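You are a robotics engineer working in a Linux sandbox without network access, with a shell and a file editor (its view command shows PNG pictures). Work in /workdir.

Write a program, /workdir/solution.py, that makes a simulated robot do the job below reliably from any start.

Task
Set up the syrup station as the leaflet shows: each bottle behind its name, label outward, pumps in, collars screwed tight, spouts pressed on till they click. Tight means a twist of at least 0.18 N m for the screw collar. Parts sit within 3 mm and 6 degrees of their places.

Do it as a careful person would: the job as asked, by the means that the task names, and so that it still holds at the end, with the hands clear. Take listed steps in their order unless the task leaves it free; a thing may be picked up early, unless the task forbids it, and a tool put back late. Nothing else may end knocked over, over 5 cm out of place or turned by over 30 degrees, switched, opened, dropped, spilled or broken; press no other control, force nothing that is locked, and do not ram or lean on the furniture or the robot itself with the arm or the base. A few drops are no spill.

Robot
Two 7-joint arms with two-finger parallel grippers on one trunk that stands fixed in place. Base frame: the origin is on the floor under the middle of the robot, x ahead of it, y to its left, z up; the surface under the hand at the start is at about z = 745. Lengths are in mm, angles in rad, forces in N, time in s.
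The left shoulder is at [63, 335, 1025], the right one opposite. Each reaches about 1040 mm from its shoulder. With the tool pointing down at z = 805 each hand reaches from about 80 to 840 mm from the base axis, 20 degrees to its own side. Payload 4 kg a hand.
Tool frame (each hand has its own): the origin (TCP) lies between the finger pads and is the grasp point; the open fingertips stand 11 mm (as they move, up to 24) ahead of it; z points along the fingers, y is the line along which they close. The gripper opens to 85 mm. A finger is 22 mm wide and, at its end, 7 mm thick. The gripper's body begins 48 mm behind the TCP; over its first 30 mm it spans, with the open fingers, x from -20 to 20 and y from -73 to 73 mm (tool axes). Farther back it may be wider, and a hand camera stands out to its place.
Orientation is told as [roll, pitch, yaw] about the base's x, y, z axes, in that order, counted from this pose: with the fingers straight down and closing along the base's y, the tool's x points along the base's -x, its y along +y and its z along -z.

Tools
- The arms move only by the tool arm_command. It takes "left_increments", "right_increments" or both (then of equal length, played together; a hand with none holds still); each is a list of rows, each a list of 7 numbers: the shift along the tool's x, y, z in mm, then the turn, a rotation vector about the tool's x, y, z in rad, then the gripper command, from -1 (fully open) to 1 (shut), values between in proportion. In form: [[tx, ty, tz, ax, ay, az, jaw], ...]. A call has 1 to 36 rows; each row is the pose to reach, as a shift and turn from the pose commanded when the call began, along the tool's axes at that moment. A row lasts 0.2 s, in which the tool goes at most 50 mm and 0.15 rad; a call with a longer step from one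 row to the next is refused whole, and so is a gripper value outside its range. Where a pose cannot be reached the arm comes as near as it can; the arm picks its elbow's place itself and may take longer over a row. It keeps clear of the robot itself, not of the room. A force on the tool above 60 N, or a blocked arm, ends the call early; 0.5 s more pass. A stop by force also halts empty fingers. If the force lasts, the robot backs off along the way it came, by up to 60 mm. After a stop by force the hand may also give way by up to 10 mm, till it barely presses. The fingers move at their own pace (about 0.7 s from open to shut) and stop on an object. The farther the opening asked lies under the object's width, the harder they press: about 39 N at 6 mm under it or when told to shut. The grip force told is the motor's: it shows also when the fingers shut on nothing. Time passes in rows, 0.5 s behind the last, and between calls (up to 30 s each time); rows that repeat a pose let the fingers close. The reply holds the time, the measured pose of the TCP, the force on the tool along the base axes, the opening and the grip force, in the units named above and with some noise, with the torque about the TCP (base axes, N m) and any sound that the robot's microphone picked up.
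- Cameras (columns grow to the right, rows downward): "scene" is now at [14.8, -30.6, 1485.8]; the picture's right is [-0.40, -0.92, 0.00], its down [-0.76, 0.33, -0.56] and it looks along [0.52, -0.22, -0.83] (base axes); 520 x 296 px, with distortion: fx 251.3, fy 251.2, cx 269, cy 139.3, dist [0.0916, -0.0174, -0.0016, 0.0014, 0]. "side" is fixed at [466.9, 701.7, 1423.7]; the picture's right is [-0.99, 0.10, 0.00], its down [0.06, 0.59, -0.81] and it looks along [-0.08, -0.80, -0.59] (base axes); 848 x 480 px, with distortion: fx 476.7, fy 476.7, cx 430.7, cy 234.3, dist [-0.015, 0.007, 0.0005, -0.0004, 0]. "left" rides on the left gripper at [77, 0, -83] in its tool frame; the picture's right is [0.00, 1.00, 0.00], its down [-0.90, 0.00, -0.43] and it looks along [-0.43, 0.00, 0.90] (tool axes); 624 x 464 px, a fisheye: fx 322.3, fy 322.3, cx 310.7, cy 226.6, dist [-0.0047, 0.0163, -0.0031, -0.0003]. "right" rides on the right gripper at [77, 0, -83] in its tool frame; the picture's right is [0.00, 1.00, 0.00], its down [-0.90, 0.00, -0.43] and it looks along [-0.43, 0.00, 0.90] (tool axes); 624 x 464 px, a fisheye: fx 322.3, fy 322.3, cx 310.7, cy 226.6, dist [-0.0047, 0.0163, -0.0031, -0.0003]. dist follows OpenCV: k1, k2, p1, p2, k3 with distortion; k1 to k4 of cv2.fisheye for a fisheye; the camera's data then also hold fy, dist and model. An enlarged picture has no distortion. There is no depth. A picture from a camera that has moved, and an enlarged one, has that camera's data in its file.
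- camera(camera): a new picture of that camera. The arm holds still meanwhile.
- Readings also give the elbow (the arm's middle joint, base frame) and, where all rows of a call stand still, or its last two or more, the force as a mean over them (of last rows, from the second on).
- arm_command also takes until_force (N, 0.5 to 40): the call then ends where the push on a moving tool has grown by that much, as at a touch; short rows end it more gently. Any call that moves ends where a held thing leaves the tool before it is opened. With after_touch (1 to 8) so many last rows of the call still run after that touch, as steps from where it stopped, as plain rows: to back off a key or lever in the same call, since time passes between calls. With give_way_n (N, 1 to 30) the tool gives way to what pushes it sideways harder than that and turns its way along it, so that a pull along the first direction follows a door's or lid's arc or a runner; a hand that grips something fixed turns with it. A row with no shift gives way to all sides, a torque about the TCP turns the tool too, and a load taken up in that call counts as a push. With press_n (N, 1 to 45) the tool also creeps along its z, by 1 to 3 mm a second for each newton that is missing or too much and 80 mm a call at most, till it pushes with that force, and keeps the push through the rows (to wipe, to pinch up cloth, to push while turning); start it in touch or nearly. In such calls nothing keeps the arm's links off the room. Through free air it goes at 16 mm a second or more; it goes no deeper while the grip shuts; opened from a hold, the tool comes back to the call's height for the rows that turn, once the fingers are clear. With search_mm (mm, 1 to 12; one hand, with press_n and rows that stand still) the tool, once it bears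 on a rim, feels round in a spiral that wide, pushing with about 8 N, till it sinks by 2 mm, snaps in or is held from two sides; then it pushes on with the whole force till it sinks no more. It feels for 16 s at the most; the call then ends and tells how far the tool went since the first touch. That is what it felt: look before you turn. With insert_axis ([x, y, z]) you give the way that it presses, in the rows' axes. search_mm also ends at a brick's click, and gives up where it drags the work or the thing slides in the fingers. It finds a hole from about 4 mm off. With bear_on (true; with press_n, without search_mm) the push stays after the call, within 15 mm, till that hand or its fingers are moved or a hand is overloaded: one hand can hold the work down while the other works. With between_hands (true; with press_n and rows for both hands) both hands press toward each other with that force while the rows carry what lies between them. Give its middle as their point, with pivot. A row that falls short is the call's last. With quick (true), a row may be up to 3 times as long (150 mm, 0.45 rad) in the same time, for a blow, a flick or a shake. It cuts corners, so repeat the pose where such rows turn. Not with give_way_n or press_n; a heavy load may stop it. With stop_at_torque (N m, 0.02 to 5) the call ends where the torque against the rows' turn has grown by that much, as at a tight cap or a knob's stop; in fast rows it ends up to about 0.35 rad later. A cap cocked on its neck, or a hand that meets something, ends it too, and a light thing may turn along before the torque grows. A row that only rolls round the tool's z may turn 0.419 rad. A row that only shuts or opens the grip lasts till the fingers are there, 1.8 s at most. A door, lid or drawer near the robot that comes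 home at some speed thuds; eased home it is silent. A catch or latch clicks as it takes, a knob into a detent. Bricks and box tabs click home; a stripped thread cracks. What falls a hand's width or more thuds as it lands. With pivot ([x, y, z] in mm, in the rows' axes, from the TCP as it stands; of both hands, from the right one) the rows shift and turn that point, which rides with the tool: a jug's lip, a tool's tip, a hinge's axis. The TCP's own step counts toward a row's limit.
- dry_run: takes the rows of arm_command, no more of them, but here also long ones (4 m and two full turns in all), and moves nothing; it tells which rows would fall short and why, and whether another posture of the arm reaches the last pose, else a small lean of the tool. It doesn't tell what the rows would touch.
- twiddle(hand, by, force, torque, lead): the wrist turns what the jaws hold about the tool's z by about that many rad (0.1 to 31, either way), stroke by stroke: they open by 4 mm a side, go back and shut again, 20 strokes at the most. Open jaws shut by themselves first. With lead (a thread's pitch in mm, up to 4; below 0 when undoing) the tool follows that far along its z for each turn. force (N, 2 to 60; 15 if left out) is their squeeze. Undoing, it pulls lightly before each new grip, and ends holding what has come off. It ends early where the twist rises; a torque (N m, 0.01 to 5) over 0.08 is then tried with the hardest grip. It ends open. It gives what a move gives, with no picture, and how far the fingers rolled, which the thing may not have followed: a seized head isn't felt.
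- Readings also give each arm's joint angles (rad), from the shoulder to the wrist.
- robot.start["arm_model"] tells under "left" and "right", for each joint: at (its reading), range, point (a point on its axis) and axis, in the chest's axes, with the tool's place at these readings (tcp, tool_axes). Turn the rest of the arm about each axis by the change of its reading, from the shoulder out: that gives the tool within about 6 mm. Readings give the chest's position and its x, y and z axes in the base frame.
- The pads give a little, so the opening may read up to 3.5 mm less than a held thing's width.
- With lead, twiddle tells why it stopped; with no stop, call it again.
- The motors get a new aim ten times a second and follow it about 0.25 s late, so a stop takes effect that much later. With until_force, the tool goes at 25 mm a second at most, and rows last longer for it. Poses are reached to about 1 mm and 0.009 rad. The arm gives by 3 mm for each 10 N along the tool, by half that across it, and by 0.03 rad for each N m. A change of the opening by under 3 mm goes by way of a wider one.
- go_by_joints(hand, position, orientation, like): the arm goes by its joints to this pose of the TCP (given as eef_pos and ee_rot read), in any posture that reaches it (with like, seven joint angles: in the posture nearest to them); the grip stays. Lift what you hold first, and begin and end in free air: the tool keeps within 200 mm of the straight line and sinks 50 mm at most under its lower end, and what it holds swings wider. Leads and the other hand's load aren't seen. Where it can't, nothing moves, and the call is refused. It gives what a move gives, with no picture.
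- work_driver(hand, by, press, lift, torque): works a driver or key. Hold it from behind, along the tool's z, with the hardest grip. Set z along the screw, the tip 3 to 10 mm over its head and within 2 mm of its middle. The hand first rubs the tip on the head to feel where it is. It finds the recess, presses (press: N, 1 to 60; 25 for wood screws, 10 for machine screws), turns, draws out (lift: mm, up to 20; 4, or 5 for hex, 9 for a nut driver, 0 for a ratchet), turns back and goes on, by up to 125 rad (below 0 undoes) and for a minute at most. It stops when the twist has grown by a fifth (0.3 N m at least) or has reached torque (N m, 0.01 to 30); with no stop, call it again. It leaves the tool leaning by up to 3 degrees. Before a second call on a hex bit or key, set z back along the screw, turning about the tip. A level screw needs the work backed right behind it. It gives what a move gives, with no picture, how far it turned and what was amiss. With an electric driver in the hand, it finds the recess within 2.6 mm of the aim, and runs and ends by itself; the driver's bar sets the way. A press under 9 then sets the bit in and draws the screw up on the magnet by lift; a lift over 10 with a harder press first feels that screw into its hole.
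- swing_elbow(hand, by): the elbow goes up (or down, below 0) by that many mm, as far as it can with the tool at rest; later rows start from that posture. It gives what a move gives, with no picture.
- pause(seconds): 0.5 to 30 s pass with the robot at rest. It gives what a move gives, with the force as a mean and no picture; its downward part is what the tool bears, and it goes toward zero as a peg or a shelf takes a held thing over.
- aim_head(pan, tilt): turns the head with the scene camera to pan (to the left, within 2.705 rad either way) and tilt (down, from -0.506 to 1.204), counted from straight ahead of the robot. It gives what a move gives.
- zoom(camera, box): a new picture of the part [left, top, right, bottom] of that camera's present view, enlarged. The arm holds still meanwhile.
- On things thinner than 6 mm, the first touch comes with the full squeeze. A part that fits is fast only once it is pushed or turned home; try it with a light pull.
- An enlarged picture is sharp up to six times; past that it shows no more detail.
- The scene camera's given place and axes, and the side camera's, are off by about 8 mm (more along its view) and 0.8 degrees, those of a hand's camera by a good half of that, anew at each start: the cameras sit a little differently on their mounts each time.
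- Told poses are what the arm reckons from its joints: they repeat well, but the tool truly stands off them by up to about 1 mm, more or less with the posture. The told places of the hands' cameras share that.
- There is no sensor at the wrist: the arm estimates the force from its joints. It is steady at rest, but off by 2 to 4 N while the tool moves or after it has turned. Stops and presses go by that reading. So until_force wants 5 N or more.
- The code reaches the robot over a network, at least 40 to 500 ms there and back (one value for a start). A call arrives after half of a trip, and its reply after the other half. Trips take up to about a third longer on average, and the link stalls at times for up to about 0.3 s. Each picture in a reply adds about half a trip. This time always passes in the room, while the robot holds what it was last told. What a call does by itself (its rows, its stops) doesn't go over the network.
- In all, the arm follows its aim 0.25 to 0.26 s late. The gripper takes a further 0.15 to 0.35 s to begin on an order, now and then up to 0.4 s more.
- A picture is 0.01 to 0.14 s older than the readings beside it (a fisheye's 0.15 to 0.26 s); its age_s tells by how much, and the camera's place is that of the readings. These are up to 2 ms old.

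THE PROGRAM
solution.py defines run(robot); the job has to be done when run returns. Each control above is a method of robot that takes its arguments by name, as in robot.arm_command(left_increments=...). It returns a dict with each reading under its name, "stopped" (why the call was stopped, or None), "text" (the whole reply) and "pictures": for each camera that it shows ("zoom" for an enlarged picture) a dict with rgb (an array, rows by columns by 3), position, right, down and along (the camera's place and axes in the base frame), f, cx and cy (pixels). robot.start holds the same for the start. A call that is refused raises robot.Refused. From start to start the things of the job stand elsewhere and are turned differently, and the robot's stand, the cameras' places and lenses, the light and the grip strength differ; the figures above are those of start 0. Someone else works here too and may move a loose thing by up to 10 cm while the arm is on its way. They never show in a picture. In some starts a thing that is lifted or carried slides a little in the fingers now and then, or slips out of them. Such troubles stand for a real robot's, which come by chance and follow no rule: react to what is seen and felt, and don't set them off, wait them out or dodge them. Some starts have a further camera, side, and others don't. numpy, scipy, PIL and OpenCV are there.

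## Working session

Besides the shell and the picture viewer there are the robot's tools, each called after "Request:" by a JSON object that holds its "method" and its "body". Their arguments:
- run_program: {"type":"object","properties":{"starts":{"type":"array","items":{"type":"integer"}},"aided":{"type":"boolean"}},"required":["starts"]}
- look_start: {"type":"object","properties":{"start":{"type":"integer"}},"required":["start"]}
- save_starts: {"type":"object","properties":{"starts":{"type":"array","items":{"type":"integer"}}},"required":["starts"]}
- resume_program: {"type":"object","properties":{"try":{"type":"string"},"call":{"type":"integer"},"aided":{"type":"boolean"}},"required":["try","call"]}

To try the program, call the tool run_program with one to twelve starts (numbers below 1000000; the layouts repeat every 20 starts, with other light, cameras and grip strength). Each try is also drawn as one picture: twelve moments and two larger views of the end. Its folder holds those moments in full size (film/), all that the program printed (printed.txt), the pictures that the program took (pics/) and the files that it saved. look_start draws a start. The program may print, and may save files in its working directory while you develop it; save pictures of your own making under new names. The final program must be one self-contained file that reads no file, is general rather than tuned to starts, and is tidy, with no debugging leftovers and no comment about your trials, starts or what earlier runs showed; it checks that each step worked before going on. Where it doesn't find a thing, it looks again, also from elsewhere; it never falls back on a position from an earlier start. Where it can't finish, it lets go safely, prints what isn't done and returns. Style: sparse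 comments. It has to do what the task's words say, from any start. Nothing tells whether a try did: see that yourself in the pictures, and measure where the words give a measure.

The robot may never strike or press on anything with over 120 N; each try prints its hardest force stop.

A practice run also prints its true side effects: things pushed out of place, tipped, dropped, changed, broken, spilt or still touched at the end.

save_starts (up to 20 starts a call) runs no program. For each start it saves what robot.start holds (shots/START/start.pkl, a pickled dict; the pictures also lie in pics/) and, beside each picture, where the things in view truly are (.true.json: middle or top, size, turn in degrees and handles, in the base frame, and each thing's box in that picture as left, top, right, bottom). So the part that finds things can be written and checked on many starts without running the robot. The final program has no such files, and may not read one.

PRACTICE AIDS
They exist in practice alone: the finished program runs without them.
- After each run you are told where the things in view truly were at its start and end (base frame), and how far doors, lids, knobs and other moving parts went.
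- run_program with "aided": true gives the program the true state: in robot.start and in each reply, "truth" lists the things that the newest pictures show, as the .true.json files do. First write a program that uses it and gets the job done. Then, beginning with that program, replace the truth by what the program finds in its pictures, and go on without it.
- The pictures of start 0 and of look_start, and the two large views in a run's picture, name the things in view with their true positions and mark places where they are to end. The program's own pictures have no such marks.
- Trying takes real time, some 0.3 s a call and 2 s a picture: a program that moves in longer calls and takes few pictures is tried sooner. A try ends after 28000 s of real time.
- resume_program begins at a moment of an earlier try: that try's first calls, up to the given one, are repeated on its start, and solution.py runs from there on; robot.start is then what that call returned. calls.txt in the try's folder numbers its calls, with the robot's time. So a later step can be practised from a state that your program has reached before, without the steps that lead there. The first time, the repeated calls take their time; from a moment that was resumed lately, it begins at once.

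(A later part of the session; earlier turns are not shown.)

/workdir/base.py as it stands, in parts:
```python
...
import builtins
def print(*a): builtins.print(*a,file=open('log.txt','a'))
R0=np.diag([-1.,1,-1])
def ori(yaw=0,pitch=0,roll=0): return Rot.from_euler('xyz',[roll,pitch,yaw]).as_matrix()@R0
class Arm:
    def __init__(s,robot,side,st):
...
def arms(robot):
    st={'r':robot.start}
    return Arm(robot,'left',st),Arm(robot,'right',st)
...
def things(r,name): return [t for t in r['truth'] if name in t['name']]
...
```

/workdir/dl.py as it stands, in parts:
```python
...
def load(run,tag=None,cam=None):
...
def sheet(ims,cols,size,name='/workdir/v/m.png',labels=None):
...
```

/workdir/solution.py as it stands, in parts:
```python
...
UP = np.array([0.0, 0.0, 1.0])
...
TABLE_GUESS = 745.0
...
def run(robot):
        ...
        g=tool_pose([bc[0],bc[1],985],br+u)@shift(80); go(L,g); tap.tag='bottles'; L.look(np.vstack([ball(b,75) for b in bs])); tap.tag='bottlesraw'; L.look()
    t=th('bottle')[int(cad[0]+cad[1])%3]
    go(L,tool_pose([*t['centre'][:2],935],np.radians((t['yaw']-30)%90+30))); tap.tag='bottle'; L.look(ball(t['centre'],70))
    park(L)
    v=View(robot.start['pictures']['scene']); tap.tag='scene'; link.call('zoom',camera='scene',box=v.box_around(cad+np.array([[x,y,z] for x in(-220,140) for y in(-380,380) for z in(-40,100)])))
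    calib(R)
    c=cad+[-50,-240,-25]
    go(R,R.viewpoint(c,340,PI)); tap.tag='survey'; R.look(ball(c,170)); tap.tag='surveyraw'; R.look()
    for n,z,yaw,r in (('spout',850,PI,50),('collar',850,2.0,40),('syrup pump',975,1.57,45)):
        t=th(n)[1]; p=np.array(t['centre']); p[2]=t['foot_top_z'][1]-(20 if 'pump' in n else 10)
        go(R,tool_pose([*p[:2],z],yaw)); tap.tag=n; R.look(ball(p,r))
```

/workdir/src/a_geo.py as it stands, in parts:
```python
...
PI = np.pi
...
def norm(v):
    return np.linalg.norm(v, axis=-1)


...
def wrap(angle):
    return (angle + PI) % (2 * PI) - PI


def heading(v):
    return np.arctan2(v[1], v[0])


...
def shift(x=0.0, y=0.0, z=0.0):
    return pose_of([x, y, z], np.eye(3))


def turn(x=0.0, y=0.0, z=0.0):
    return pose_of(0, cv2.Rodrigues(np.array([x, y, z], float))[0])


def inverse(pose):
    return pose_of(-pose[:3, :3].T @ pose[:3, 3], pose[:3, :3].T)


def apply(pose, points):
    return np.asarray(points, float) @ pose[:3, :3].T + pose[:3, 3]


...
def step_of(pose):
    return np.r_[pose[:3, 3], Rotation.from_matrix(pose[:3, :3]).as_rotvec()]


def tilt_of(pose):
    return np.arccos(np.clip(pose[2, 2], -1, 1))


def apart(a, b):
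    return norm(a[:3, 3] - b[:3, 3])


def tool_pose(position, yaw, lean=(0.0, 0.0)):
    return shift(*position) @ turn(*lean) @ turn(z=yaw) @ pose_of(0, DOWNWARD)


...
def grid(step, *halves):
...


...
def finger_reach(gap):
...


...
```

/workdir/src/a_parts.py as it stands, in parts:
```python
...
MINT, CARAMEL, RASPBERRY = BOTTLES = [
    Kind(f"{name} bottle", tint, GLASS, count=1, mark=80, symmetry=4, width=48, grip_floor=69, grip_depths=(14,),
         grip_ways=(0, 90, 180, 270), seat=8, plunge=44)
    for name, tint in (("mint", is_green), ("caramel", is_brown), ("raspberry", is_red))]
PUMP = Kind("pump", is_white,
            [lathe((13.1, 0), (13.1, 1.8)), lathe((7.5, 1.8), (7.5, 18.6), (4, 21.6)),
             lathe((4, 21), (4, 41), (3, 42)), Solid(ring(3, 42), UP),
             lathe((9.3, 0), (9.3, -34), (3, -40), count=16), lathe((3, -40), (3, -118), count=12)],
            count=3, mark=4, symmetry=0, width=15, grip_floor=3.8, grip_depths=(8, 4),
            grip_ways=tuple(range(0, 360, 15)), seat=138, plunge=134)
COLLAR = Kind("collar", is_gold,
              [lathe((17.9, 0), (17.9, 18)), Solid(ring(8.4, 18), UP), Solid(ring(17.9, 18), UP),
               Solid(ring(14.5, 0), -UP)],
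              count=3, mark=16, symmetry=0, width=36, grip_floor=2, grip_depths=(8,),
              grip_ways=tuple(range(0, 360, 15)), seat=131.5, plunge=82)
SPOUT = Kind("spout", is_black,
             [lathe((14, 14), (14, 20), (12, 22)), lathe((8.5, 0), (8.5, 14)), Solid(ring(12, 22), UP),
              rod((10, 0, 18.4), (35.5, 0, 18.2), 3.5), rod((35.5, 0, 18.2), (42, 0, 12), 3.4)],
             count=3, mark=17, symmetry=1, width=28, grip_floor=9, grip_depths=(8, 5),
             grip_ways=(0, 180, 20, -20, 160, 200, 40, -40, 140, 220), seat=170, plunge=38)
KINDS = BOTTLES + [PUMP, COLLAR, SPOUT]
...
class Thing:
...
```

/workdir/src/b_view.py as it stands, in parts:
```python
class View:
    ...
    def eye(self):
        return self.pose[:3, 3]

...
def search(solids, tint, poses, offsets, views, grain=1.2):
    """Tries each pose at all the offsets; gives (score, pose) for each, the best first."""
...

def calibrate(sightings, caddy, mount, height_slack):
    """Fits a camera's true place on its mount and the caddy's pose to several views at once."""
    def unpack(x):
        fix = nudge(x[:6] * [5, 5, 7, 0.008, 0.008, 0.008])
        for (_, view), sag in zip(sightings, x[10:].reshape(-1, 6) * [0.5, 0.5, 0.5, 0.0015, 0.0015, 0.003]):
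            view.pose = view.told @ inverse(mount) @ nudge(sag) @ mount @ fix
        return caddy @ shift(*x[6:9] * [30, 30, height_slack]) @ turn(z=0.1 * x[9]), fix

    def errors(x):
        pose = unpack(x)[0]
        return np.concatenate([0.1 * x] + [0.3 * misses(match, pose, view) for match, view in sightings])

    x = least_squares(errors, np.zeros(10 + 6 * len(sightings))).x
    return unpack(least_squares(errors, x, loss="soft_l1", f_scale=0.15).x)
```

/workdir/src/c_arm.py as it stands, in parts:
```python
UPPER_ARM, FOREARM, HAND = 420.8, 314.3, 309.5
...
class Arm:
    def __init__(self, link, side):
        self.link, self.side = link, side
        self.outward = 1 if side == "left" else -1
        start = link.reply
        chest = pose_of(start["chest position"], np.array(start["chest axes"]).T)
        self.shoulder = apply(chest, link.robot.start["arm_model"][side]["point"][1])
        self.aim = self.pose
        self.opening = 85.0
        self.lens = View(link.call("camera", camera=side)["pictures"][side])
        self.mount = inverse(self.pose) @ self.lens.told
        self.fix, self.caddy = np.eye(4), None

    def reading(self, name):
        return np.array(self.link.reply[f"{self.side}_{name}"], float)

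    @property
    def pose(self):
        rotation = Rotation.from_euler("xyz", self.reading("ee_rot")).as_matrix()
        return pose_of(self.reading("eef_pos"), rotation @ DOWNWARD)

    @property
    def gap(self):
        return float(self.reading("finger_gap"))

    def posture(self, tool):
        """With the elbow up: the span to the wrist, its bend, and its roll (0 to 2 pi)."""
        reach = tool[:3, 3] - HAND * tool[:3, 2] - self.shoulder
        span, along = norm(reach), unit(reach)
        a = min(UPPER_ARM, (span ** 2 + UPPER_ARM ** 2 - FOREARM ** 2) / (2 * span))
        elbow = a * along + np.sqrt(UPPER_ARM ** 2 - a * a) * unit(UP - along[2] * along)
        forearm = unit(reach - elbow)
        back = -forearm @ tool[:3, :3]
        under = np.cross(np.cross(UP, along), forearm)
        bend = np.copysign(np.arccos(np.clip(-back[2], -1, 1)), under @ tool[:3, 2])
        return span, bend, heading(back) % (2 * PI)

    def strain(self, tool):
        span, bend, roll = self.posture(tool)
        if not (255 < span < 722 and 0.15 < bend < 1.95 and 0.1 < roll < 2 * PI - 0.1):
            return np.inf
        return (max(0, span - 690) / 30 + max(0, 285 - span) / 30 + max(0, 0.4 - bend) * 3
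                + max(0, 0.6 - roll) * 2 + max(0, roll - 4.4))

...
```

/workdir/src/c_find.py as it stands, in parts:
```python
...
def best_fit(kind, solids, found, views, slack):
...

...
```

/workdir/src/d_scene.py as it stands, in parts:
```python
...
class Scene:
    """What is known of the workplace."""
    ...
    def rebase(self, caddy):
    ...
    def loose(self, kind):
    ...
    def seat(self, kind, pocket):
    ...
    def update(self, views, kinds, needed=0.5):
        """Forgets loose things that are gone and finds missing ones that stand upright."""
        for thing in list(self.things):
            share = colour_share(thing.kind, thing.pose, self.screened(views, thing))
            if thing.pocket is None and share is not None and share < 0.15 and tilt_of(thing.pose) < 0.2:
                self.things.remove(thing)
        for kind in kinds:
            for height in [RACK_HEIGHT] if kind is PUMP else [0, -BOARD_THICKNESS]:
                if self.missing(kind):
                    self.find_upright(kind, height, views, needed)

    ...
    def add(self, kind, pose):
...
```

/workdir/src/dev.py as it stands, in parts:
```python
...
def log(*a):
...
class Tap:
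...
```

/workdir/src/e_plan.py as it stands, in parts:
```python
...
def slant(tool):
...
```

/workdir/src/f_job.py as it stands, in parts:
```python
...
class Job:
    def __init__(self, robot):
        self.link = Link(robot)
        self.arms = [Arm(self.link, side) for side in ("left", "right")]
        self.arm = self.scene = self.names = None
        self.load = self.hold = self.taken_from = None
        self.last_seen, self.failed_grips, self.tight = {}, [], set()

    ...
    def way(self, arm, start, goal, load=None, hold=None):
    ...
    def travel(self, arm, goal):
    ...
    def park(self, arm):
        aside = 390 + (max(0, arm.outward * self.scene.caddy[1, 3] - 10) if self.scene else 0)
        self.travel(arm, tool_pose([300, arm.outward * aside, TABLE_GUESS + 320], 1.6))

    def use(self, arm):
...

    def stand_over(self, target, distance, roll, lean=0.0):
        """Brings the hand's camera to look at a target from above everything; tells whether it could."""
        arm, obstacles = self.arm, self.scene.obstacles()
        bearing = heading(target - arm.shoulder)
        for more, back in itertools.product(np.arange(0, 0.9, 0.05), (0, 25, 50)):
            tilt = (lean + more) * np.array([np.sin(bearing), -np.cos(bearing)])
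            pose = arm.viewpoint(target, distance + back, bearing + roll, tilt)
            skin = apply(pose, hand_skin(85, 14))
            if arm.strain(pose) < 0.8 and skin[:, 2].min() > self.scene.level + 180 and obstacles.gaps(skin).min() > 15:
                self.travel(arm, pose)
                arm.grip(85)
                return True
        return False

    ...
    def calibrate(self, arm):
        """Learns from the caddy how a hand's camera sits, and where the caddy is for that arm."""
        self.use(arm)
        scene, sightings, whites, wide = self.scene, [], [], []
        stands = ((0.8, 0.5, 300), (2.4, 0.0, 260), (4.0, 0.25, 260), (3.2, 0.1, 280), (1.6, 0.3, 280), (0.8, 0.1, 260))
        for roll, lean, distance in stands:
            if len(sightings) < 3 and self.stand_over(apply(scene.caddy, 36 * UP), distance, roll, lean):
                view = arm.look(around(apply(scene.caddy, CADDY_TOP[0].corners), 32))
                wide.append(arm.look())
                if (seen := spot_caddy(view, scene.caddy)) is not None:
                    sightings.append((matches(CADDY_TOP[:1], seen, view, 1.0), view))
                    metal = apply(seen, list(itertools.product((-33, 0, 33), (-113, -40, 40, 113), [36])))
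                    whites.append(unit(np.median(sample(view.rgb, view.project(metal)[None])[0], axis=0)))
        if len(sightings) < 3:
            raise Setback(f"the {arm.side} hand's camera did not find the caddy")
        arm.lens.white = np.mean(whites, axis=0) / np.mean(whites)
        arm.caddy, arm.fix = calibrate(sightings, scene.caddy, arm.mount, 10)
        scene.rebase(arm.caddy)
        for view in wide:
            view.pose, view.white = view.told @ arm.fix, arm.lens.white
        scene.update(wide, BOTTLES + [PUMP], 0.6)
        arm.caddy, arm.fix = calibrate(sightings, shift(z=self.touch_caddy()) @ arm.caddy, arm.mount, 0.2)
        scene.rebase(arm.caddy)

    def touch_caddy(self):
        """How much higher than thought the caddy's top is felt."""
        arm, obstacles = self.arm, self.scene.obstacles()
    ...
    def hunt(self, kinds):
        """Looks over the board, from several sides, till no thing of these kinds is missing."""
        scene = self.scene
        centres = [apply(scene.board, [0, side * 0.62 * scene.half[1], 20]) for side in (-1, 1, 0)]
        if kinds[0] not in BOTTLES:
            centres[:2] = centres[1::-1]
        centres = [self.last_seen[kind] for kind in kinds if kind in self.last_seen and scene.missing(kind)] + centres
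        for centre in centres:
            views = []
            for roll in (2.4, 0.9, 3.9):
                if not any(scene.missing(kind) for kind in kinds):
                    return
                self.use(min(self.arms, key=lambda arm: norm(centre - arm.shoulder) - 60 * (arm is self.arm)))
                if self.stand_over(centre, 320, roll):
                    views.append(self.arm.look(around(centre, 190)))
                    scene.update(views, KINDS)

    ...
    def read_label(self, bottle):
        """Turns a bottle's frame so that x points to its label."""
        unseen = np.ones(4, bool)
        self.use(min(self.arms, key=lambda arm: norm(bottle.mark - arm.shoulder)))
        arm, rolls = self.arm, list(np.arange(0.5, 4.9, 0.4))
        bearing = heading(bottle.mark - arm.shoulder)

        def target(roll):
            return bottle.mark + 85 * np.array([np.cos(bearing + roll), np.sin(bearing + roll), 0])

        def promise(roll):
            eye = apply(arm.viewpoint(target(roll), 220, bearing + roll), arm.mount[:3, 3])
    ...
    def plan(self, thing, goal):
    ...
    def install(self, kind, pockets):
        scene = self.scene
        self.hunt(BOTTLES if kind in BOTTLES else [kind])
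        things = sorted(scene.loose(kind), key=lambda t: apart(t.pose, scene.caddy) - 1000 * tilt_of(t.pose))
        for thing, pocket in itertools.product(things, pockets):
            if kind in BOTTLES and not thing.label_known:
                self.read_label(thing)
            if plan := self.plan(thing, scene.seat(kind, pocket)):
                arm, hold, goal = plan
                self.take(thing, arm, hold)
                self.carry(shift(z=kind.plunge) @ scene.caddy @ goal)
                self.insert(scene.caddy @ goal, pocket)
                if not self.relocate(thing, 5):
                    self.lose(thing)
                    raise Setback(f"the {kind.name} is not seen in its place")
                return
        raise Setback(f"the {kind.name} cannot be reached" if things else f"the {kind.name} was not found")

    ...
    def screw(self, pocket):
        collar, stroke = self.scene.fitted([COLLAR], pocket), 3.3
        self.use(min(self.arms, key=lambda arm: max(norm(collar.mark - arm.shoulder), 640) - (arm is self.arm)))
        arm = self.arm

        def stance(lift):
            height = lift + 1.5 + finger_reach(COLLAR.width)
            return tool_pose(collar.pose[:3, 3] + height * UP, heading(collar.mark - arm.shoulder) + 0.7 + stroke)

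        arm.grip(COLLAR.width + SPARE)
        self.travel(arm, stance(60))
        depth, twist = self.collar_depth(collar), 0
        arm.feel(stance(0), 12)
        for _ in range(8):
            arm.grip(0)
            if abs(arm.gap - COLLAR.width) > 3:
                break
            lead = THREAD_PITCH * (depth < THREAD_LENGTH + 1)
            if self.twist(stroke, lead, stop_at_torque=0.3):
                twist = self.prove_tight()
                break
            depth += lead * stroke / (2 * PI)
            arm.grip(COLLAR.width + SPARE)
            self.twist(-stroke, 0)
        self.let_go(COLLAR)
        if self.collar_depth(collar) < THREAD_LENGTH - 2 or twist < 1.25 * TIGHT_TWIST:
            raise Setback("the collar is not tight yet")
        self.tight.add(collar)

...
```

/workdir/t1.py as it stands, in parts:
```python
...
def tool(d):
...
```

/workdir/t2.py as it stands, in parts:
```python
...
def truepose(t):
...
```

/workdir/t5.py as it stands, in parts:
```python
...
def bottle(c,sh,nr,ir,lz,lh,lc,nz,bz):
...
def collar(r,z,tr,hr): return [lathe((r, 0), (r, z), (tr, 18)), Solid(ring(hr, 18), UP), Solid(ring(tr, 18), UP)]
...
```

```bash
cd /workdir && cat >> src/c_find.py <<'E'


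def fit_held(kind, tool, hold, view):
    """Finds a load's pose in the fingers, between which it can slide and swing."""
    x, y, z = axes = tool[:3, :3].T
    pinch, still = shift(z=finger_reach(kind.width) - 8), np.zeros(3)
    poses = [tool @ pinch @ turn(y=angle) @ inverse(pinch) @ hold for angle in np.linspace(-0.3, 0.3, 21)]
    found = search(kind.solids, kind.tint, poses, grid(1, 10, 0, 16) @ axes, [view], 0.7)
    slack = np.array([[*2 * x, *still], [*0.5 * y, *still], [*2 * z, *still], [*still, *0.05 * y],
                      [*still, *0.05 * (kind.symmetry == 1) * (tool @ hold)[:3, 2]]])
    kept = best_fit(kind, kind.solids, [(0, tool @ hold)], [view], slack)
    slid = best_fit(kind, kind.solids, found[:3], [view], slack)
    score, pose = slid if slid[0] > kept[0] + 0.04 else kept
    return score, inverse(tool) @ pose
E
cat >> src/dev.py <<'E'
TAP = None
def _true(kind, pose):
    if not TAP.truth: return ''
    mid = {'pump': [0, 0, -38], 'collar': [0, 0, 9], 'spout': [15.5, 0, 11]}.get(kind.name, [0, 0, 65])
    T = [t for t in TAP.truth if (t['name'] == 'syrup pump' if kind is PUMP else kind.name[:4] in t['name'])]
    if not T: return ''
    c = apply(pose, mid); t = min(T, key=lambda t: norm(c - t['centre']))
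    return 'err %s yaw %.1f tilt %s' % (np.round(c - t['centre'], 1), np.degrees(wrap(heading(pose[:3, 0]) - np.radians(t['yaw'] - 90))) * bool(kind.symmetry), t['tilt'])
def _short(a):
    if isinstance(a, Thing): return a.kind.name[:4] + str(a.pose[:3, 3].round())
    if isinstance(a, Kind): return a.name[:4]
    if isinstance(a, Arm): return a.side[0]
    if isinstance(a, np.ndarray) and a.shape == (4, 4): return str(a[:3, 3].round(1)) + '/%.0f' % np.degrees(tilt_of(a))
    if isinstance(a, (list, tuple)): return '(' + ' '.join(map(_short, a)) + ')'
    if isinstance(a, (float, np.floating)): return '%.2f' % a
    return str(a)
def _wrap(name):
    f = getattr(Job, name)
    def g(self, *a, **k):
        old, TAP.tag = TAP.tag, name; t = time.process_time(); n = TAP.n
        try: r = f(self, *a, **k)
        except Setback as e: log('#%d-%d t%.0f' % (n, TAP.n, TAP.last['time']), name, _short(a), 'SETBACK', e); raise
        finally: TAP.tag = old
        log('#%d-%d t%.0f' % (n, TAP.n, TAP.last['time']), name, _short(a), '' if r is None else '-> ' + _short(r), 'cpu %.1f' % (time.process_time() - t))
        if name in ('install', 'screw', 'calibrate'): _save(self)
        return r
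    setattr(Job, name, g)
def _save(job):
    sc = job.scene
    pickle.dump(dict(arms=[(a.fix, a.caddy, a.lens.white, a.opening, a.aim) for a in job.arms], arm=job.arms.index(job.arm), names=[KINDS.index(k) for k in job.names],
                     scene=(sc.board, sc.half * 2, sc.caddy), holes=sc.rack_holes, things=[(KINDS.index(t.kind), t.pose, t.pocket, t.label_known, t in job.tight) for t in sc.things], time=TAP.last['time']), open('rec/state_%03d.st' % TAP.n, 'wb'))
def _restore(job, path):
    d = pickle.load(open(path, 'rb'))
    for a, s in zip(job.arms, d['arms']): a.fix, a.caddy, a.lens.white, a.opening, a.aim = s
    job.arm = job.arms[d['arm']]; job.names = [KINDS[k] for k in d['names']]; job.scene = Scene(*d['scene']); job.scene.rack_holes = d['holes']
    for k, p, pk, l, ti in d['things']:
        job.scene.things.append(Thing(KINDS[k], p, pk, l))
        if ti: job.tight.add(job.scene.things[-1])
for _n in 'find_station calibrate touch_caddy hunt read_label plan take carry insert put_down install collar_depth prove_tight screw inspect relay'.split():
    if hasattr(Job, _n): _wrap(_n)
_fit_near, _fit_held, _run, _add = fit_near, fit_held, run, Scene.add
def fit_near(kind, pose, views, *a):
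    s, p = _fit_near(kind, pose, views, *a); log('     near#%d' % TAP.n, kind.name[:4], '%.2f' % s, 'moved', (p - pose)[:3, 3].round(1), _true(kind, p)); return s, p
def fit_held(kind, tool, hold, view):
    s, h = _fit_held(kind, tool, hold, view)
    log('     held#%d' % TAP.n, kind.name[:4], '%.2f' % s, h[:3, 3].round(1), 'd', (h - hold)[:3, 3].round(1), np.degrees(step_of(h @ inverse(hold))[3:]).round(1), _true(kind, tool @ h)); return s, h
def _add2(self, kind, pose):
    r = _add(self, kind, pose)
    if r: log('     found#%d' % TAP.n, kind.name[:4], _short(pose), _true(kind, pose))
    return r
Scene.add = _add2
def run(robot):
    global TAP
    TAP = Tap(robot)
    try: globals().get('dev_run', _run)(TAP)
    except Exception: log(traceback.format_exc()); print('CRASH', traceback.format_exc()[-300:])
    log('END t', TAP.last['time'], 'calls', TAP.n, 'cpu', time.process_time())
E
cat > mk <<'E'
#!/bin/bash
# ./mk [dev [extra.py]]
cd /workdir
cat src/a_geo.py src/a_parts.py src/b_view.py src/c_find.py src/c_arm.py src/d_scene.py src/e_plan.py src/f_job.py > core.py
cp core.py solution.py
[ -n "$1" ] && cat src/dev.py $2 >> solution.py
python -c "import solution" && wc -l core.py
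E
chmod +x mk; ./mk dev
python - <<'E'
s=open('/workdir/t1.py').read()
import re
s=re.sub(r"for f in \('a_geo'.*\n","from core import *\n",s)
open('/workdir/t1.py','w').write(s)
E
cat > t8.py <<'E'
from t2 import *
import json
class FakeArm(Arm):
    def __init__(s,side):
        s.side=side; s.outward=1 if side=='left' else -1; s.shoulder=np.array([63,335.*s.outward,1025]); s.aim=tool_pose([300,390*s.outward,1065],1.6); s.opening=85; s.caddy=None
def world(s):
    T={}
    for f in glob.glob(f'shots/{s}/pics/*.true.json'):
        for t in json.load(open(f))['things']: T[t['name'],tuple(t['centre'])]=t
    T=list(T.values()); c=[t for t in T if 'caddy' in t['name']][0]['centre']
    cad=shift(c[0],c[1],757)@turn(z=PI); J=Job.__new__(Job); J.arms=[FakeArm('left'),FakeArm('right')]; J.arm=J.arms[0]; J.failed_grips=[]
    J.scene=sc=Scene(cad@shift(40),np.array([300.,700]),cad); sc.rack_holes=[(-50,y) for y in(195,250,305)]
    for k in KINDS:
        for t in T:
            if (k.name[:4] in t['name'] if k is not PUMP else t['name']=='syrup pump'): sc.things.append(Thing(k,truepose(t)))
    return J
if __name__=='__main__':
  for s in map(int,sys.argv[1:]):
    J=world(s); sc=J.scene; out=[]
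    for k,p in [(RASPBERRY,2),(MINT,1),(CARAMEL,0)]+[(k,p) for k in(PUMP,COLLAR,SPOUT) for p in range(3)]:
        if not sc.loose(k): continue
        th=min(sc.loose(k),key=lambda t:apart(t.pose,sc.caddy)); t=time.time(); pl=J.plan(th,sc.seat(k,p))
        if pl is None: out.append(k.name[:4]+' NONE %.0fs'%(time.time()-t))
        else:
            a,h,g=pl; J.arm=a; legs=J.way(a,th.pose@inverse(h),shift(z=k.plunge)@sc.caddy@g@inverse(h),th,h)
            out.append('%s %s %.0f° L%d %.0fs'%(k.name[0],a.side[0],np.degrees(slant(th.pose@inverse(h))),len(legs),time.time()-t))
        th.pose=sc.seat(k,p); th.pocket=p
    print(s,' | '.join(out))
E
time python t8.py 0 1 5 16
```

```text
1419 core.py
0 r l 10° L4 0s | m l 0° L3 0s | c l 0° L3 0s | p r 0° L4 1s | p r 0° L4 0s | p r 0° L4 0s | c r 0° L4 1s | c r 0° L4 0s | c r 0° L2 0s | s r 0° L4 0s | s r 0° L4 0s | s r 0° L2 0s
1 r r 0° L4 0s | m r 0° L3 0s | c r 0° L3 0s | p r 0° L4 0s | p r 0° L4 0s | p r 0° L4 0s | c r 0° L4 0s | c r 0° L4 0s | c r 0° L2 0s | s r 0° L4 0s | s r 0° L2 0s | s r 0° L2 0s
5 r l 0° L4 0s | m l 0° L3 0s | c l 0° L3 0s | p l 20° L4 1s | p r 10° L4 0s | p r 0° L4 0s | c l 0° L4 1s | c l 0° L4 0s | c r 0° L2 0s | s l 0° L4 0s | s l 0° L4 0s | s l 0° L2 0s
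16 r l 0° L4 0s | m l 0° L3 0s | c l 0° L4 0s | p r 20° L4 1s | p r 20° L4 0s | p r 10° L4 0s | c l 0° L4 1s | c l 10° L4 0s | c r 10° L2 1s | s l 0° L4 0s | s l 0° L4 0s | s l 10° L2 0s
real	0m13.305s
user	0m13.394s
sys	0m0.016s
```

```bash
cd /workdir && python - <<'E'
s=open('src/c_arm.py').read()
s=s.replace("        self.fix, self.caddy = np.eye(4), None\n","        self.fix, self.caddy, self.other = np.eye(4), None, None\n")
s=s.replace('''    def posture(self, tool):''','''    @property
    def rest(self):
        further = 0 if self.caddy is None else max(0, self.outward * self.caddy[1, 3] - 10)
        return np.array([300, self.outward * (390 + further), TABLE_GUESS + 320])

    def posture(self, tool):''')
s=s.replace('''        if not (255 < span < 722 and 0.15 < bend < 1.95 and 0.1 < roll < 2 * PI - 0.1):''','''        room = norm((apply(tool, [0 * UP, -HAND * UP]) - self.other.rest)[:, :2]).min()
        if not (255 < span < 722 and 0.15 < bend < 1.95 and 0.1 < roll < 2 * PI - 0.1 and room > 230):''')
open('src/c_arm.py','w').write(s)
s=open('src/f_job.py').read()
s=s.replace('''        aside = 390 + (max(0, arm.outward * self.scene.caddy[1, 3] - 10) if self.scene else 0)
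        self.travel(arm, tool_pose([300, arm.outward * aside, TABLE_GUESS + 320], 1.6))''','''        self.travel(arm, tool_pose(arm.rest, 1.6))''')
s=s.replace('''        self.arm = self.scene = self.names = None''','''        self.arms[1].other, self.arms[0].other = self.arms
        self.arm = self.scene = self.names = None''')
open('src/f_job.py','w').write(s)
s=open('t8.py').read()
s=s.replace("J.arm=J.arms[0];","J.arm=J.arms[0]; J.arms[1].other,J.arms[0].other=J.arms; J.arms[0].caddy=J.arms[1].caddy=cad;")
open('t8.py','w').write(s)
E
./mk dev; wc -l src/*; python t8.py $(seq 0 19) | grep -c NONE
```

```text
1425 core.py
  182 src/a_geo.py
  107 src/a_parts.py
  218 src/b_view.py
  150 src/c_arm.py
  123 src/c_find.py
  110 src/d_scene.py
   84 src/dev.py
  117 src/e_plan.py
  418 src/f_job.py
 1509 total
0
```

Request:
{"method": "run_program", "body": {"starts": [0,1,5,16], "aided": true}}

```text
start 0: the program ran to its end; ended at 187 s after 110 calls; force stops 0; side effects: none; picture: runs/010_start0/film.png
truly, at the start (base frame, mm): caramel syrup bottle middle [419.0, 132.0, 822.0], turned -170.0 degrees; syrup pump middle [525.0, -320.0, 845.0], turned -90.0 degrees; mint syrup bottle middle [510.0, 80.0, 822.0], turned -102.0 degrees; syrup pump middle [525.0, -375.0, 845.0], turned -90.0 degrees; raspberry syrup bottle middle [365.0, 65.0, 822.0], turned -85.0 degrees; syrup pump middle [525.0, -430.0, 845.0], turned -90.0 degrees; screw collar middle [430.0, -295.0, 766.0], turned -90.0 degrees; pump spout middle [345.0, -295.0, 768.0], turned -90.0 degrees; screw collar middle [430.0, -363.0, 766.0], turned -90.0 degrees; pump spout middle [345.0, -363.0, 768.0], turned -90.0 degrees; screw collar middle [430.0, -431.0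, 766.0], turned -90.0 degrees; pump spout middle [345.0, -431.0, 768.0], turned -90.0 degrees; syrup caddy middle [475.0, -125.0, 775.0], turned -90.0 degrees; teal parts board middle [435.0, -125.0, 814.0], turned -90.0 degrees; syrup station leaflet middle [717.0, 127.0, 878.0], turned -95.0 degrees
truly, at the end (base frame, mm): caramel syrup bottle middle [419.0, 132.0, 822.0], turned -170.0 degrees; syrup pump middle [525.0, -320.0, 845.0], turned -90.0 degrees; mint syrup bottle middle [510.0, 80.0, 822.0], turned -102.0 degrees; syrup pump middle [525.0, -375.0, 845.0], turned -90.0 degrees; raspberry syrup bottle middle [365.0, 65.0, 822.0], turned -85.0 degrees; syrup pump middle [525.0, -430.0, 845.0], turned -90.0 degrees; screw collar middle [430.0, -295.0, 766.0], turned -90.0 degrees; pump spout middle [345.0, -295.0, 768.0], turned -90.0 degrees; screw collar middle [430.0, -363.0, 766.0], turned -90.0 degrees; pump spout middle [345.0, -363.0, 768.0], turned -90.0 degrees; screw collar middle [430.0, -431.0, 766.0], turned -90.0 degrees; pump spout middle [345.0, -431.0, 768.0], turned -90.0 degrees
Could not put in the raspberry bottle: the label of the raspberry bottle was not seen.
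Could not put in the raspberry bottle: the label of the raspberry bottle was not seen.
Could not put in the raspberry bottle: the label of the raspberry bottle was not seen.
Could not put in the raspberry bottle: the label of the raspberry bottle was not seen.
Could not put in the raspberry bottle: the label of the raspberry bottle was not seen.
Could not put in the raspberry bottle: the label of the raspberry bottle was not seen.
Not done: put in the raspberry bottle; put in the mint bottle; put in the caramel bottle; fit the pump of the caramel bottle; fit the pump of the mint bottle; fit the pump of the raspberry bottle; fit the collar of the caramel bottle; fit the collar of the mint bottle; fit the collar of the raspberry bottle; tighten the collar of the raspberry bottle; tighten the collar of the mint bottle; tighten the collar of the caramel bottle; fit the spout of the caramel bottle; fit the spout of the mint bottle; fit the spout of the raspberry bottle.

start 1: the program ran to its end; ended at 208 s after 112 calls; force stops 0; side effects: none; picture: runs/010_start1/film.png
truly, at the start (base frame, mm): caramel syrup bottle middle [499.0, 156.0, 822.0], turned 124.0 degrees; syrup pump middle [625.0, -320.0, 845.0], turned -90.0 degrees; mint syrup bottle middle [598.0, 72.0, 822.0], turned 151.0 degrees; syrup pump middle [625.0, -375.0, 845.0], turned -90.0 degrees; raspberry syrup bottle middle [465.0, 65.0, 822.0], turned -85.0 degrees; syrup pump middle [625.0, -430.0, 845.0], turned -90.0 degrees; screw collar middle [530.0, -295.0, 766.0], turned -90.0 degrees; pump spout middle [445.0, -295.0, 768.0], turned -90.0 degrees; screw collar middle [530.0, -363.0, 766.0], turned -90.0 degrees; pump spout middle [455.0, -382.0, 768.0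], turned 83.0 degrees; screw collar middle [530.0, -431.0, 766.0], turned -90.0 degrees; pump spout middle [435.0, -442.0, 768.0], turned -128.0 degrees; teal parts board middle [535.0, -125.0, 814.0], turned -90.0 degrees; syrup caddy middle [575.0, -125.0, 775.0], turned -90.0 degrees
truly, at the end (base frame, mm): caramel syrup bottle middle [499.0, 156.0, 822.0], turned 124.0 degrees; syrup pump middle [625.0, -320.0, 845.0], turned -90.0 degrees; mint syrup bottle middle [598.0, 72.0, 822.0], turned 151.0 degrees; syrup pump middle [625.0, -375.0, 845.0], turned -90.0 degrees; raspberry syrup bottle middle [465.0, 65.0, 822.0], turned -85.0 degrees; syrup pump middle [625.0, -430.0, 845.0], turned -90.0 degrees; screw collar middle [530.0, -295.0, 766.0], turned -90.0 degrees; pump spout middle [445.0, -295.0, 768.0], turned -90.0 degrees; screw collar middle [530.0, -363.0, 766.0], turned -90.0 degrees; pump spout middle [455.0, -382.0, 768.0], turned 83.0 degrees; screw collar middle [530.0, -431.0, 766.0], turned -90.0 degrees; pump spout middle [435.0, -442.0, 768.0], turned -128.0 degrees
Could not put in the raspberry bottle: the label of the raspberry bottle was not seen.
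Could not put in the raspberry bottle: the label of the raspberry bottle was not seen.
Could not put in the raspberry bottle: the label of the raspberry bottle was not seen.
Could not put in the raspberry bottle: the label of the raspberry bottle was not seen.
Could not put in the raspberry bottle: the label of the raspberry bottle was not seen.
Could not put in the raspberry bottle: the label of the raspberry bottle was not seen.
Not done: put in the raspberry bottle; put in the mint bottle; put in the caramel bottle; fit the pump of the caramel bottle; fit the pump of the mint bottle; fit the pump of the raspberry bottle; fit the collar of the caramel bottle; fit the collar of the mint bottle; fit the collar of the raspberry bottle; tighten the collar of the raspberry bottle; tighten the collar of the mint bottle; tighten the collar of the caramel bottle; fit the spout of the caramel bottle; fit the spout of the mint bottle; fit the spout of the raspberry bottle.

start 5: the program ran to its end; ended at 180 s after 107 calls; force stops 0; side effects: none; picture: runs/010_start5/film.png
truly, at the start (base frame, mm): caramel syrup bottle middle [445.0, 364.0, 822.0], turned -169.0 degrees; syrup pump middle [575.0, -120.0, 845.0], turned -90.0 degrees; mint syrup bottle middle [571.0, 277.0, 822.0], turned -135.0 degrees; syrup pump middle [575.0, -175.0, 845.0], turned -90.0 degrees; raspberry syrup bottle middle [415.0, 265.0, 822.0], turned -85.0 degrees; syrup pump middle [575.0, -230.0, 845.0], turned -90.0 degrees; screw collar middle [480.0, -95.0, 766.0], turned -90.0 degrees; pump spout middle [397.0, -69.0, 768.0], turned -172.0 degrees; screw collar middle [480.0, -163.0, 766.0], turned -90.0 degrees; pump spout middle [395.0, -163.0, 768.0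], turned -90.0 degrees; screw collar middle [480.0, -231.0, 766.0], turned -90.0 degrees; pump spout middle [404.0, -221.0, 768.0], turned -72.0 degrees; syrup caddy middle [525.0, 75.0, 775.0], turned -90.0 degrees; teal parts board middle [485.0, 75.0, 814.0], turned -90.0 degrees
truly, at the end (base frame, mm): caramel syrup bottle middle [445.0, 364.0, 822.0], turned -169.0 degrees; syrup pump middle [575.0, -120.0, 845.0], turned -90.0 degrees; mint syrup bottle middle [571.0, 277.0, 822.0], turned -135.0 degrees; syrup pump middle [575.0, -175.0, 845.0], turned -90.0 degrees; raspberry syrup bottle middle [415.0, 265.0, 822.0], turned -85.0 degrees; syrup pump middle [575.0, -230.0, 845.0], turned -90.0 degrees; screw collar middle [480.0, -95.0, 766.0], turned -90.0 degrees; pump spout middle [397.0, -69.0, 768.0], turned -172.0 degrees; screw collar middle [480.0, -163.0, 766.0], turned -90.0 degrees; pump spout middle [395.0, -163.0, 768.0], turned -90.0 degrees; screw collar middle [480.0, -231.0, 766.0], turned -90.0 degrees; pump spout middle [404.0, -221.0, 768.0], turned -72.0 degrees
Could not put in the raspberry bottle: the label of the raspberry bottle was not seen.
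Could not put in the raspberry bottle: the label of the raspberry bottle was not seen.
Could not put in the raspberry bottle: the label of the raspberry bottle was not seen.
Could not put in the raspberry bottle: the label of the raspberry bottle was not seen.
Could not put in the raspberry bottle: the label of the raspberry bottle was not seen.
Could not put in the raspberry bottle: the label of the raspberry bottle was not seen.
Not done: put in the raspberry bottle; put in the mint bottle; put in the caramel bottle; fit the pump of the caramel bottle; fit the pump of the mint bottle; fit the pump of the raspberry bottle; fit the collar of the caramel bottle; fit the collar of the mint bottle; fit the collar of the raspberry bottle; tighten the collar of the raspberry bottle; tighten the collar of the mint bottle; tighten the collar of the caramel bottle; fit the spout of the caramel bottle; fit the spout of the mint bottle; fit the spout of the raspberry bottle.

start 16: the program ran to its end; ended at 189 s after 106 calls; force stops 0; side effects: none; picture: runs/010_start16/film.png
truly, at the start (base frame, mm): caramel syrup bottle middle [567.0, 376.0, 822.0], turned 41.0 degrees; syrup pump middle [675.0, -120.0, 845.0], turned -90.0 degrees; mint syrup bottle middle [660.0, 280.0, 822.0], turned -102.0 degrees; syrup pump middle [675.0, -175.0, 845.0], turned -90.0 degrees; raspberry syrup bottle middle [515.0, 265.0, 822.0], turned -85.0 degrees; syrup pump middle [675.0, -230.0, 845.0], turned -90.0 degrees; screw collar middle [580.0, -95.0, 766.0], turned -90.0 degrees; pump spout middle [518.0, -87.0, 768.0], turned -52.0 degrees; screw collar middle [580.0, -163.0, 766.0], turned -90.0 degrees; pump spout middle [495.0, -163.0, 768.0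], turned -90.0 degrees; screw collar middle [565.0, -240.0, 766.0], turned 158.0 degrees; pump spout middle [495.0, -231.0, 768.0], turned -90.0 degrees; teal parts board middle [585.0, 75.0, 814.0], turned -90.0 degrees; syrup caddy middle [625.0, 75.0, 775.0], turned -90.0 degrees
truly, at the end (base frame, mm): caramel syrup bottle middle [567.0, 376.0, 822.0], turned 41.0 degrees; syrup pump middle [675.0, -120.0, 845.0], turned -90.0 degrees; mint syrup bottle middle [660.0, 280.0, 822.0], turned -102.0 degrees; syrup pump middle [675.0, -175.0, 845.0], turned -90.0 degrees; raspberry syrup bottle middle [515.0, 265.0, 822.0], turned -85.0 degrees; syrup pump middle [675.0, -230.0, 845.0], turned -90.0 degrees; screw collar middle [580.0, -95.0, 766.0], turned -90.0 degrees; pump spout middle [518.0, -87.0, 768.0], turned -52.0 degrees; screw collar middle [580.0, -163.0, 766.0], turned -90.0 degrees; pump spout middle [495.0, -163.0, 768.0], turned -90.0 degrees; screw collar middle [565.0, -240.0, 766.0], turned 158.0 degrees; pump spout middle [495.0, -231.0, 768.0], turned -90.0 degrees
Could not put in the raspberry bottle: the label of the raspberry bottle was not seen.
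Could not put in the raspberry bottle: the label of the raspberry bottle was not seen.
Could not put in the raspberry bottle: the label of the raspberry bottle was not seen.
Could not put in the raspberry bottle: the label of the raspberry bottle was not seen.
Could not put in the raspberry bottle: the label of the raspberry bottle was not seen.
Could not put in the raspberry bottle: the label of the raspberry bottle was not seen.
Not done: put in the raspberry bottle; put in the mint bottle; put in the caramel bottle; fit the pump of the caramel bottle; fit the pump of the mint bottle; fit the pump of the raspberry bottle; fit the collar of the caramel bottle; fit the collar of the mint bottle; fit the collar of the raspberry bottle; tighten the collar of the raspberry bottle; tighten the collar of the mint bottle; tighten the collar of the caramel bottle; fit the spout of the caramel bottle; fit the spout of the mint bottle; fit the spout of the raspberry bottle.
```

```bash
cd /workdir; head -30 runs/010_start0/log.txt | cut -c1-150; cat > t3.py <<'E'
from t2 import *
ims=[];lab=[]
for r in ('010_start0','010_start5'):
    for d in load(r,'read_label')[:2]: ims.append(d['pic']['rgb']*1.3); lab.append(r+str(d['n']))
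sheet(ims,4,330,labels=lab)
E
python t3.py
```

```text
#2-7 t9 find_station ()  cpu 1.5
     found#16 mint [510.4  80.7 758.1]/0 err [0.4 0.7 1.1] yaw -90.5 tilt 0
     found#16 pump [ 524.4 -320.2  884.1]/0 err [-0.6 -0.2  1.1] yaw 0.0 tilt 0
#16-20 t34 touch_caddy () -> -0.97 cpu 0.2
#7-20 t34 calibrate (r)  cpu 3.4
     found#30 rasp [364.6  64.6 757.9]/0 err [-0.4 -0.4  0.9] yaw -179.6 tilt 0
#30-34 t66 touch_caddy () -> -0.96 cpu 0.1
#20-34 t66 calibrate (l)  cpu 3.6
     found#37 spou [194.8 199.3 744.9]/0 err [-136.2  500.9  -12.1] yaw -154.6 tilt 0
     found#39 cara [418.5 132.1 756.9]/0 err [-0.5  0.1 -0.1] yaw -90.1 tilt 0
#34-39 t78 hunt ((mint cara rasp))  cpu 6.9
     near#41 rasp 0.84 moved [0.5 0.5 0. ] err [ 0.3 -0.  -0.1] yaw -179.7 tilt 0
     near#43 rasp 0.85 moved [-0.  -0.2  0. ] err [ 0.3 -0.3 -0.1] yaw -179.7 tilt 0
     near#45 rasp 0.82 moved [0.2 0.3 0. ] err [ 0.4  0.  -0.1] yaw -179.8 tilt 0
     near#47 rasp 0.82 moved [-0.3  0.1  0. ] err [ 0.2  0.2 -0.1] yaw -179.6 tilt 0
     near#49 rasp 0.82 moved [ 0.1 -0.3  0. ] err [ 0.2 -0.1 -0.1] yaw -179.6 tilt 0
#39-49 t94 read_label (rasp[365.  65. 757.]) SETBACK the label of the raspberry bottle was not seen
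#34-49 t94 install (rasp (2)) SETBACK the label of the raspberry bottle was not seen
     found#51 rasp [364.7  65.3 756.9]/0 err [-0.3  0.3 -0.1] yaw -179.9 tilt 0
#49-51 t97 hunt ((mint cara rasp))  cpu 3.2
     near#53 rasp 0.82 moved [0.3 0.  0. ] err [-0.   0.3 -0.1] yaw -179.6 tilt 0
     near#55 rasp 0.82 moved [0. 0. 0.] err [-0.   0.3 -0.1] yaw -179.7 tilt 0
     near#57 rasp 0.81 moved [ 0.3 -0.3  0. ] err [ 0.3 -0.  -0.1] yaw -179.6 tilt 0
     near#59 rasp 0.83 moved [-0.2 -0.1  0. ] err [ 0.1 -0.1 -0.1] yaw -179.7 tilt 0
     near#61 rasp 0.84 moved [0.1 0.1 0. ] err [ 0.1 -0.1 -0.1] yaw -179.6 tilt 0
#51-61 t112 read_label (rasp[365.  65. 757.]) SETBACK the label of the raspberry bottle was not seen
#49-61 t112 install (rasp (2)) SETBACK the label of the raspberry bottle was not seen
     found#63 rasp [364.9  65.5 756.9]/0 err [-0.1  0.5 -0.1] yaw -179.8 tilt 0
#61-63 t115 hunt ((mint cara rasp))  cpu 2.6
     near#65 rasp 0.82 moved [ 0.  -0.1  0. ] err [-0.1  0.4 -0.1] yaw -179.7 tilt 0
```

View /workdir/v/m.png

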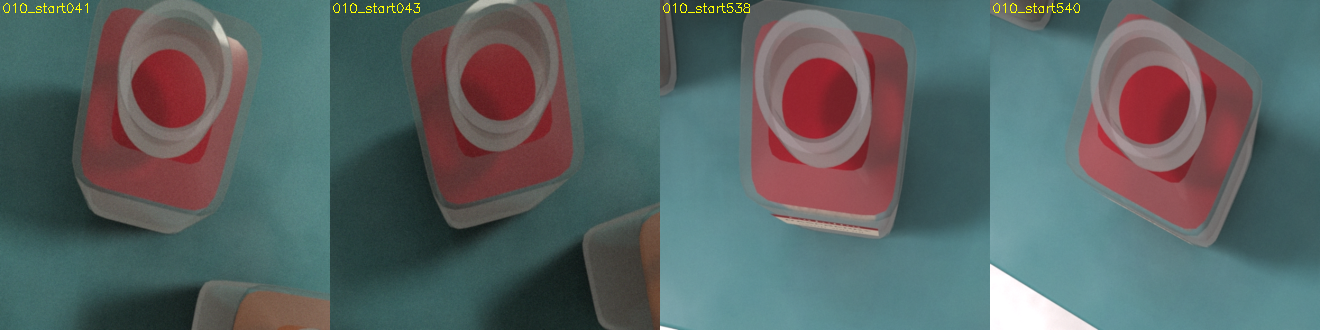

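```bash
cd /workdir && python - <<'E'
s=open('src/f_job.py').read()
s=s.replace("return bottle.mark + 85 * np.array","return bottle.mark - 65 * np.array")
s=s.replace("self.use(min(self.arms, key=lambda arm: norm(centre - arm.shoulder) - 60 * (arm is self.arm)))","self.use(self.nearer_arm(centre))")
s=s.replace("self.use(min(self.arms, key=lambda arm: norm(bottle.mark - arm.shoulder)))","self.use(self.nearer_arm(bottle.mark))")
s=s.replace("self.use(min(self.arms, key=lambda arm: max(norm(collar.mark - arm.shoulder), 640) - (arm is self.arm)))","self.use(self.nearer_arm(collar.mark))")
s=s.replace('''    def stand_over(''','''    def nearer_arm(self, point):
        ready = [arm for arm in self.arms if arm.caddy is not None]
        return min(ready, key=lambda arm: max(norm((point - arm.shoulder)[:2]), 600) - (arm is self.arm))

    def stand_over(''')
s=s.replace('''        arm.caddy, arm.fix = calibrate(sightings, shift(z=self.touch_caddy()) @ arm.caddy, arm.mount, 0.2)
        scene.rebase(arm.caddy)
''','''        arm.caddy, arm.fix = calibrate(sightings, shift(z=self.touch_caddy()) @ arm.caddy, arm.mount, 0.2)
        scene.rebase(arm.caddy)
        if not scene.rack_holes[1:]:
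            self.hunt([PUMP])
''')
s=s.replace("if not scene.rack_holes[1:]:\n            self.hunt","self.hunt")
open('src/f_job.py','w').write(s)
s=open('src/d_scene.py').read()
s=s.replace("else [0, -BOARD_THICKNESS]:","else [0]:")
open('src/d_scene.py','w').write(s)
open('src/dev.py','a').write('''def print(*a):
    log('PRINT', *a)
    if not a[0].startswith('Could'): builtins.print(' '.join(a)[:300 if a[0] == 'CRASH' else 70])
''')
E
./mk dev; sed -n 8,34p runs/010_start0/calls.log | cut -c1-210 | grep -v zoom | grep -v "camera"
```

```text
1430 core.py
8 arm_command r t 12.7  p [404.8, -152.7, 984.3] r [-0.372, -0.339, 1.316] F [1.0, -2.4, -1.0] Tz 0.34 gap 85.3 0.0 el [52.0, -339.1, 1444.8] q7 -2.393 
11 arm_command r t 17.2  p [467.3, -117.3, 965.1] r [0.0, -0.004, 2.852] F [3.1, -4.4, -2.0] Tz 0.25 gap 85.3 0.1 el [233.0, -280.0, 1405.0] q7 -0.869 
14 arm_command r t 21.7  p [442.9, -165.5, 980.0] r [0.192, 0.164, -1.808] F [3.9, -3.7, -1.5] Tz 0.38 gap 85.3 0.1 el [144.0, -344.9, 1437.1] q7 0.761 
17 arm_command r t 27.0  p [443.0, -165.4, 980.2] r [0.192, 0.164, -1.808] F [3.2, -3.8, -1.7] Tz 0.3 gap 0.0 30.8 el [144.0, -344.9, 1437.1] q7 0.761 
18 arm_command r t 29.9  p [474.4, -84.4, 838.0] r [0.0, -0.003, -1.569] F [3.3, -2.6, -1.8] Tz 0.16 gap 0.0 31.7 el [326.9, -277.1, 1346.0] q7 0.674 
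19 arm_command r t 33.4 {'until_force': 7} p [474.4, -84.7, 817.0] r [0.0, -0.003, -1.569] F [-2.3, -0.9, 1.4] Tz -0.06 gap 0.0 32.0 el [336.2, -271.9, 1337.1] q7 0.658 ["stopped in row 15 (right hand): the for
20 arm_command r t 34.5  p [475.0, -84.6, 848.2] r [0.0, 0.005, -1.578] F [0.6, 0.0, -0.8] Tz -0.17 gap 0.0 31.1 el [322.0, -282.0, 1350.0] q7 0.684 
21 arm_command r t 41.2  p [298.9, -504.9, 1064.1] r [0.0, -0.003, 1.602] F [-1.7, -0.7, -0.6] Tz -0.06 gap 0.0 30.9 el [49.0, -330.0, 1445.1] q7 -0.904 
22 arm_command l t 45.0  p [422.9, -49.1, 982.1] r [-0.372, -0.338, 0.03] F [-0.3, -1.9, -1.3] Tz 0.04 gap 85.3 0.0 el [166.1, 269.9, 1428.1] q7 2.225 
25 arm_command l t 49.6  p [475.4, -98.8, 963.3] r [-0.002, 0.0, 1.562] F [-1.6, 0.4, -2.1] Tz -0.43 gap 85.3 0.1 el [255.1, 118.1, 1331.9] q7 0.822 
28 arm_command l t 54.1  p [422.3, -89.2, 978.8] r [0.189, 0.162, -3.112] F [-0.8, -0.2, -2.2] Tz -0.37 gap 85.3 0.2 el [144.8, 151.0, 1396.0] q7 -0.646 
31 arm_command l t 58.8  p [422.3, -89.3, 978.9] r [0.189, 0.162, -3.112] F [-1.4, -0.7, -2.2] Tz -0.34 gap 0.0 28.8 el [144.8, 151.0, 1396.0] q7 -0.644 
32 arm_command l t 61.5  p [474.1, -84.1, 837.3] r [0.0, 0.0, -3.136] F [-2.3, -0.2, -2.0] Tz -0.26 gap 0.0 28.1 el [253.9, 78.0, 1300.9] q7 -0.616 
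33 arm_command l t 65.0 {'until_force': 7} p [474.0, -83.8, 816.8] r [-0.002, 0.0, -3.136] F [0.7, -0.2, -0.3] Tz 0.01 gap 0.0 28.3 el [258.9, 73.0, 1292.1] q7 -0.613 ["stopped in row 15 (left hand): the force 
34 arm_command l t 66.0  p [474.7, -84.8, 848.1] r [0.0, 0.0, -3.136] F [0.3, -0.1, -0.7] Tz -0.06 gap 0.0 28.1 el [251.9, 80.9, 1305.1] q7 -0.623 
```

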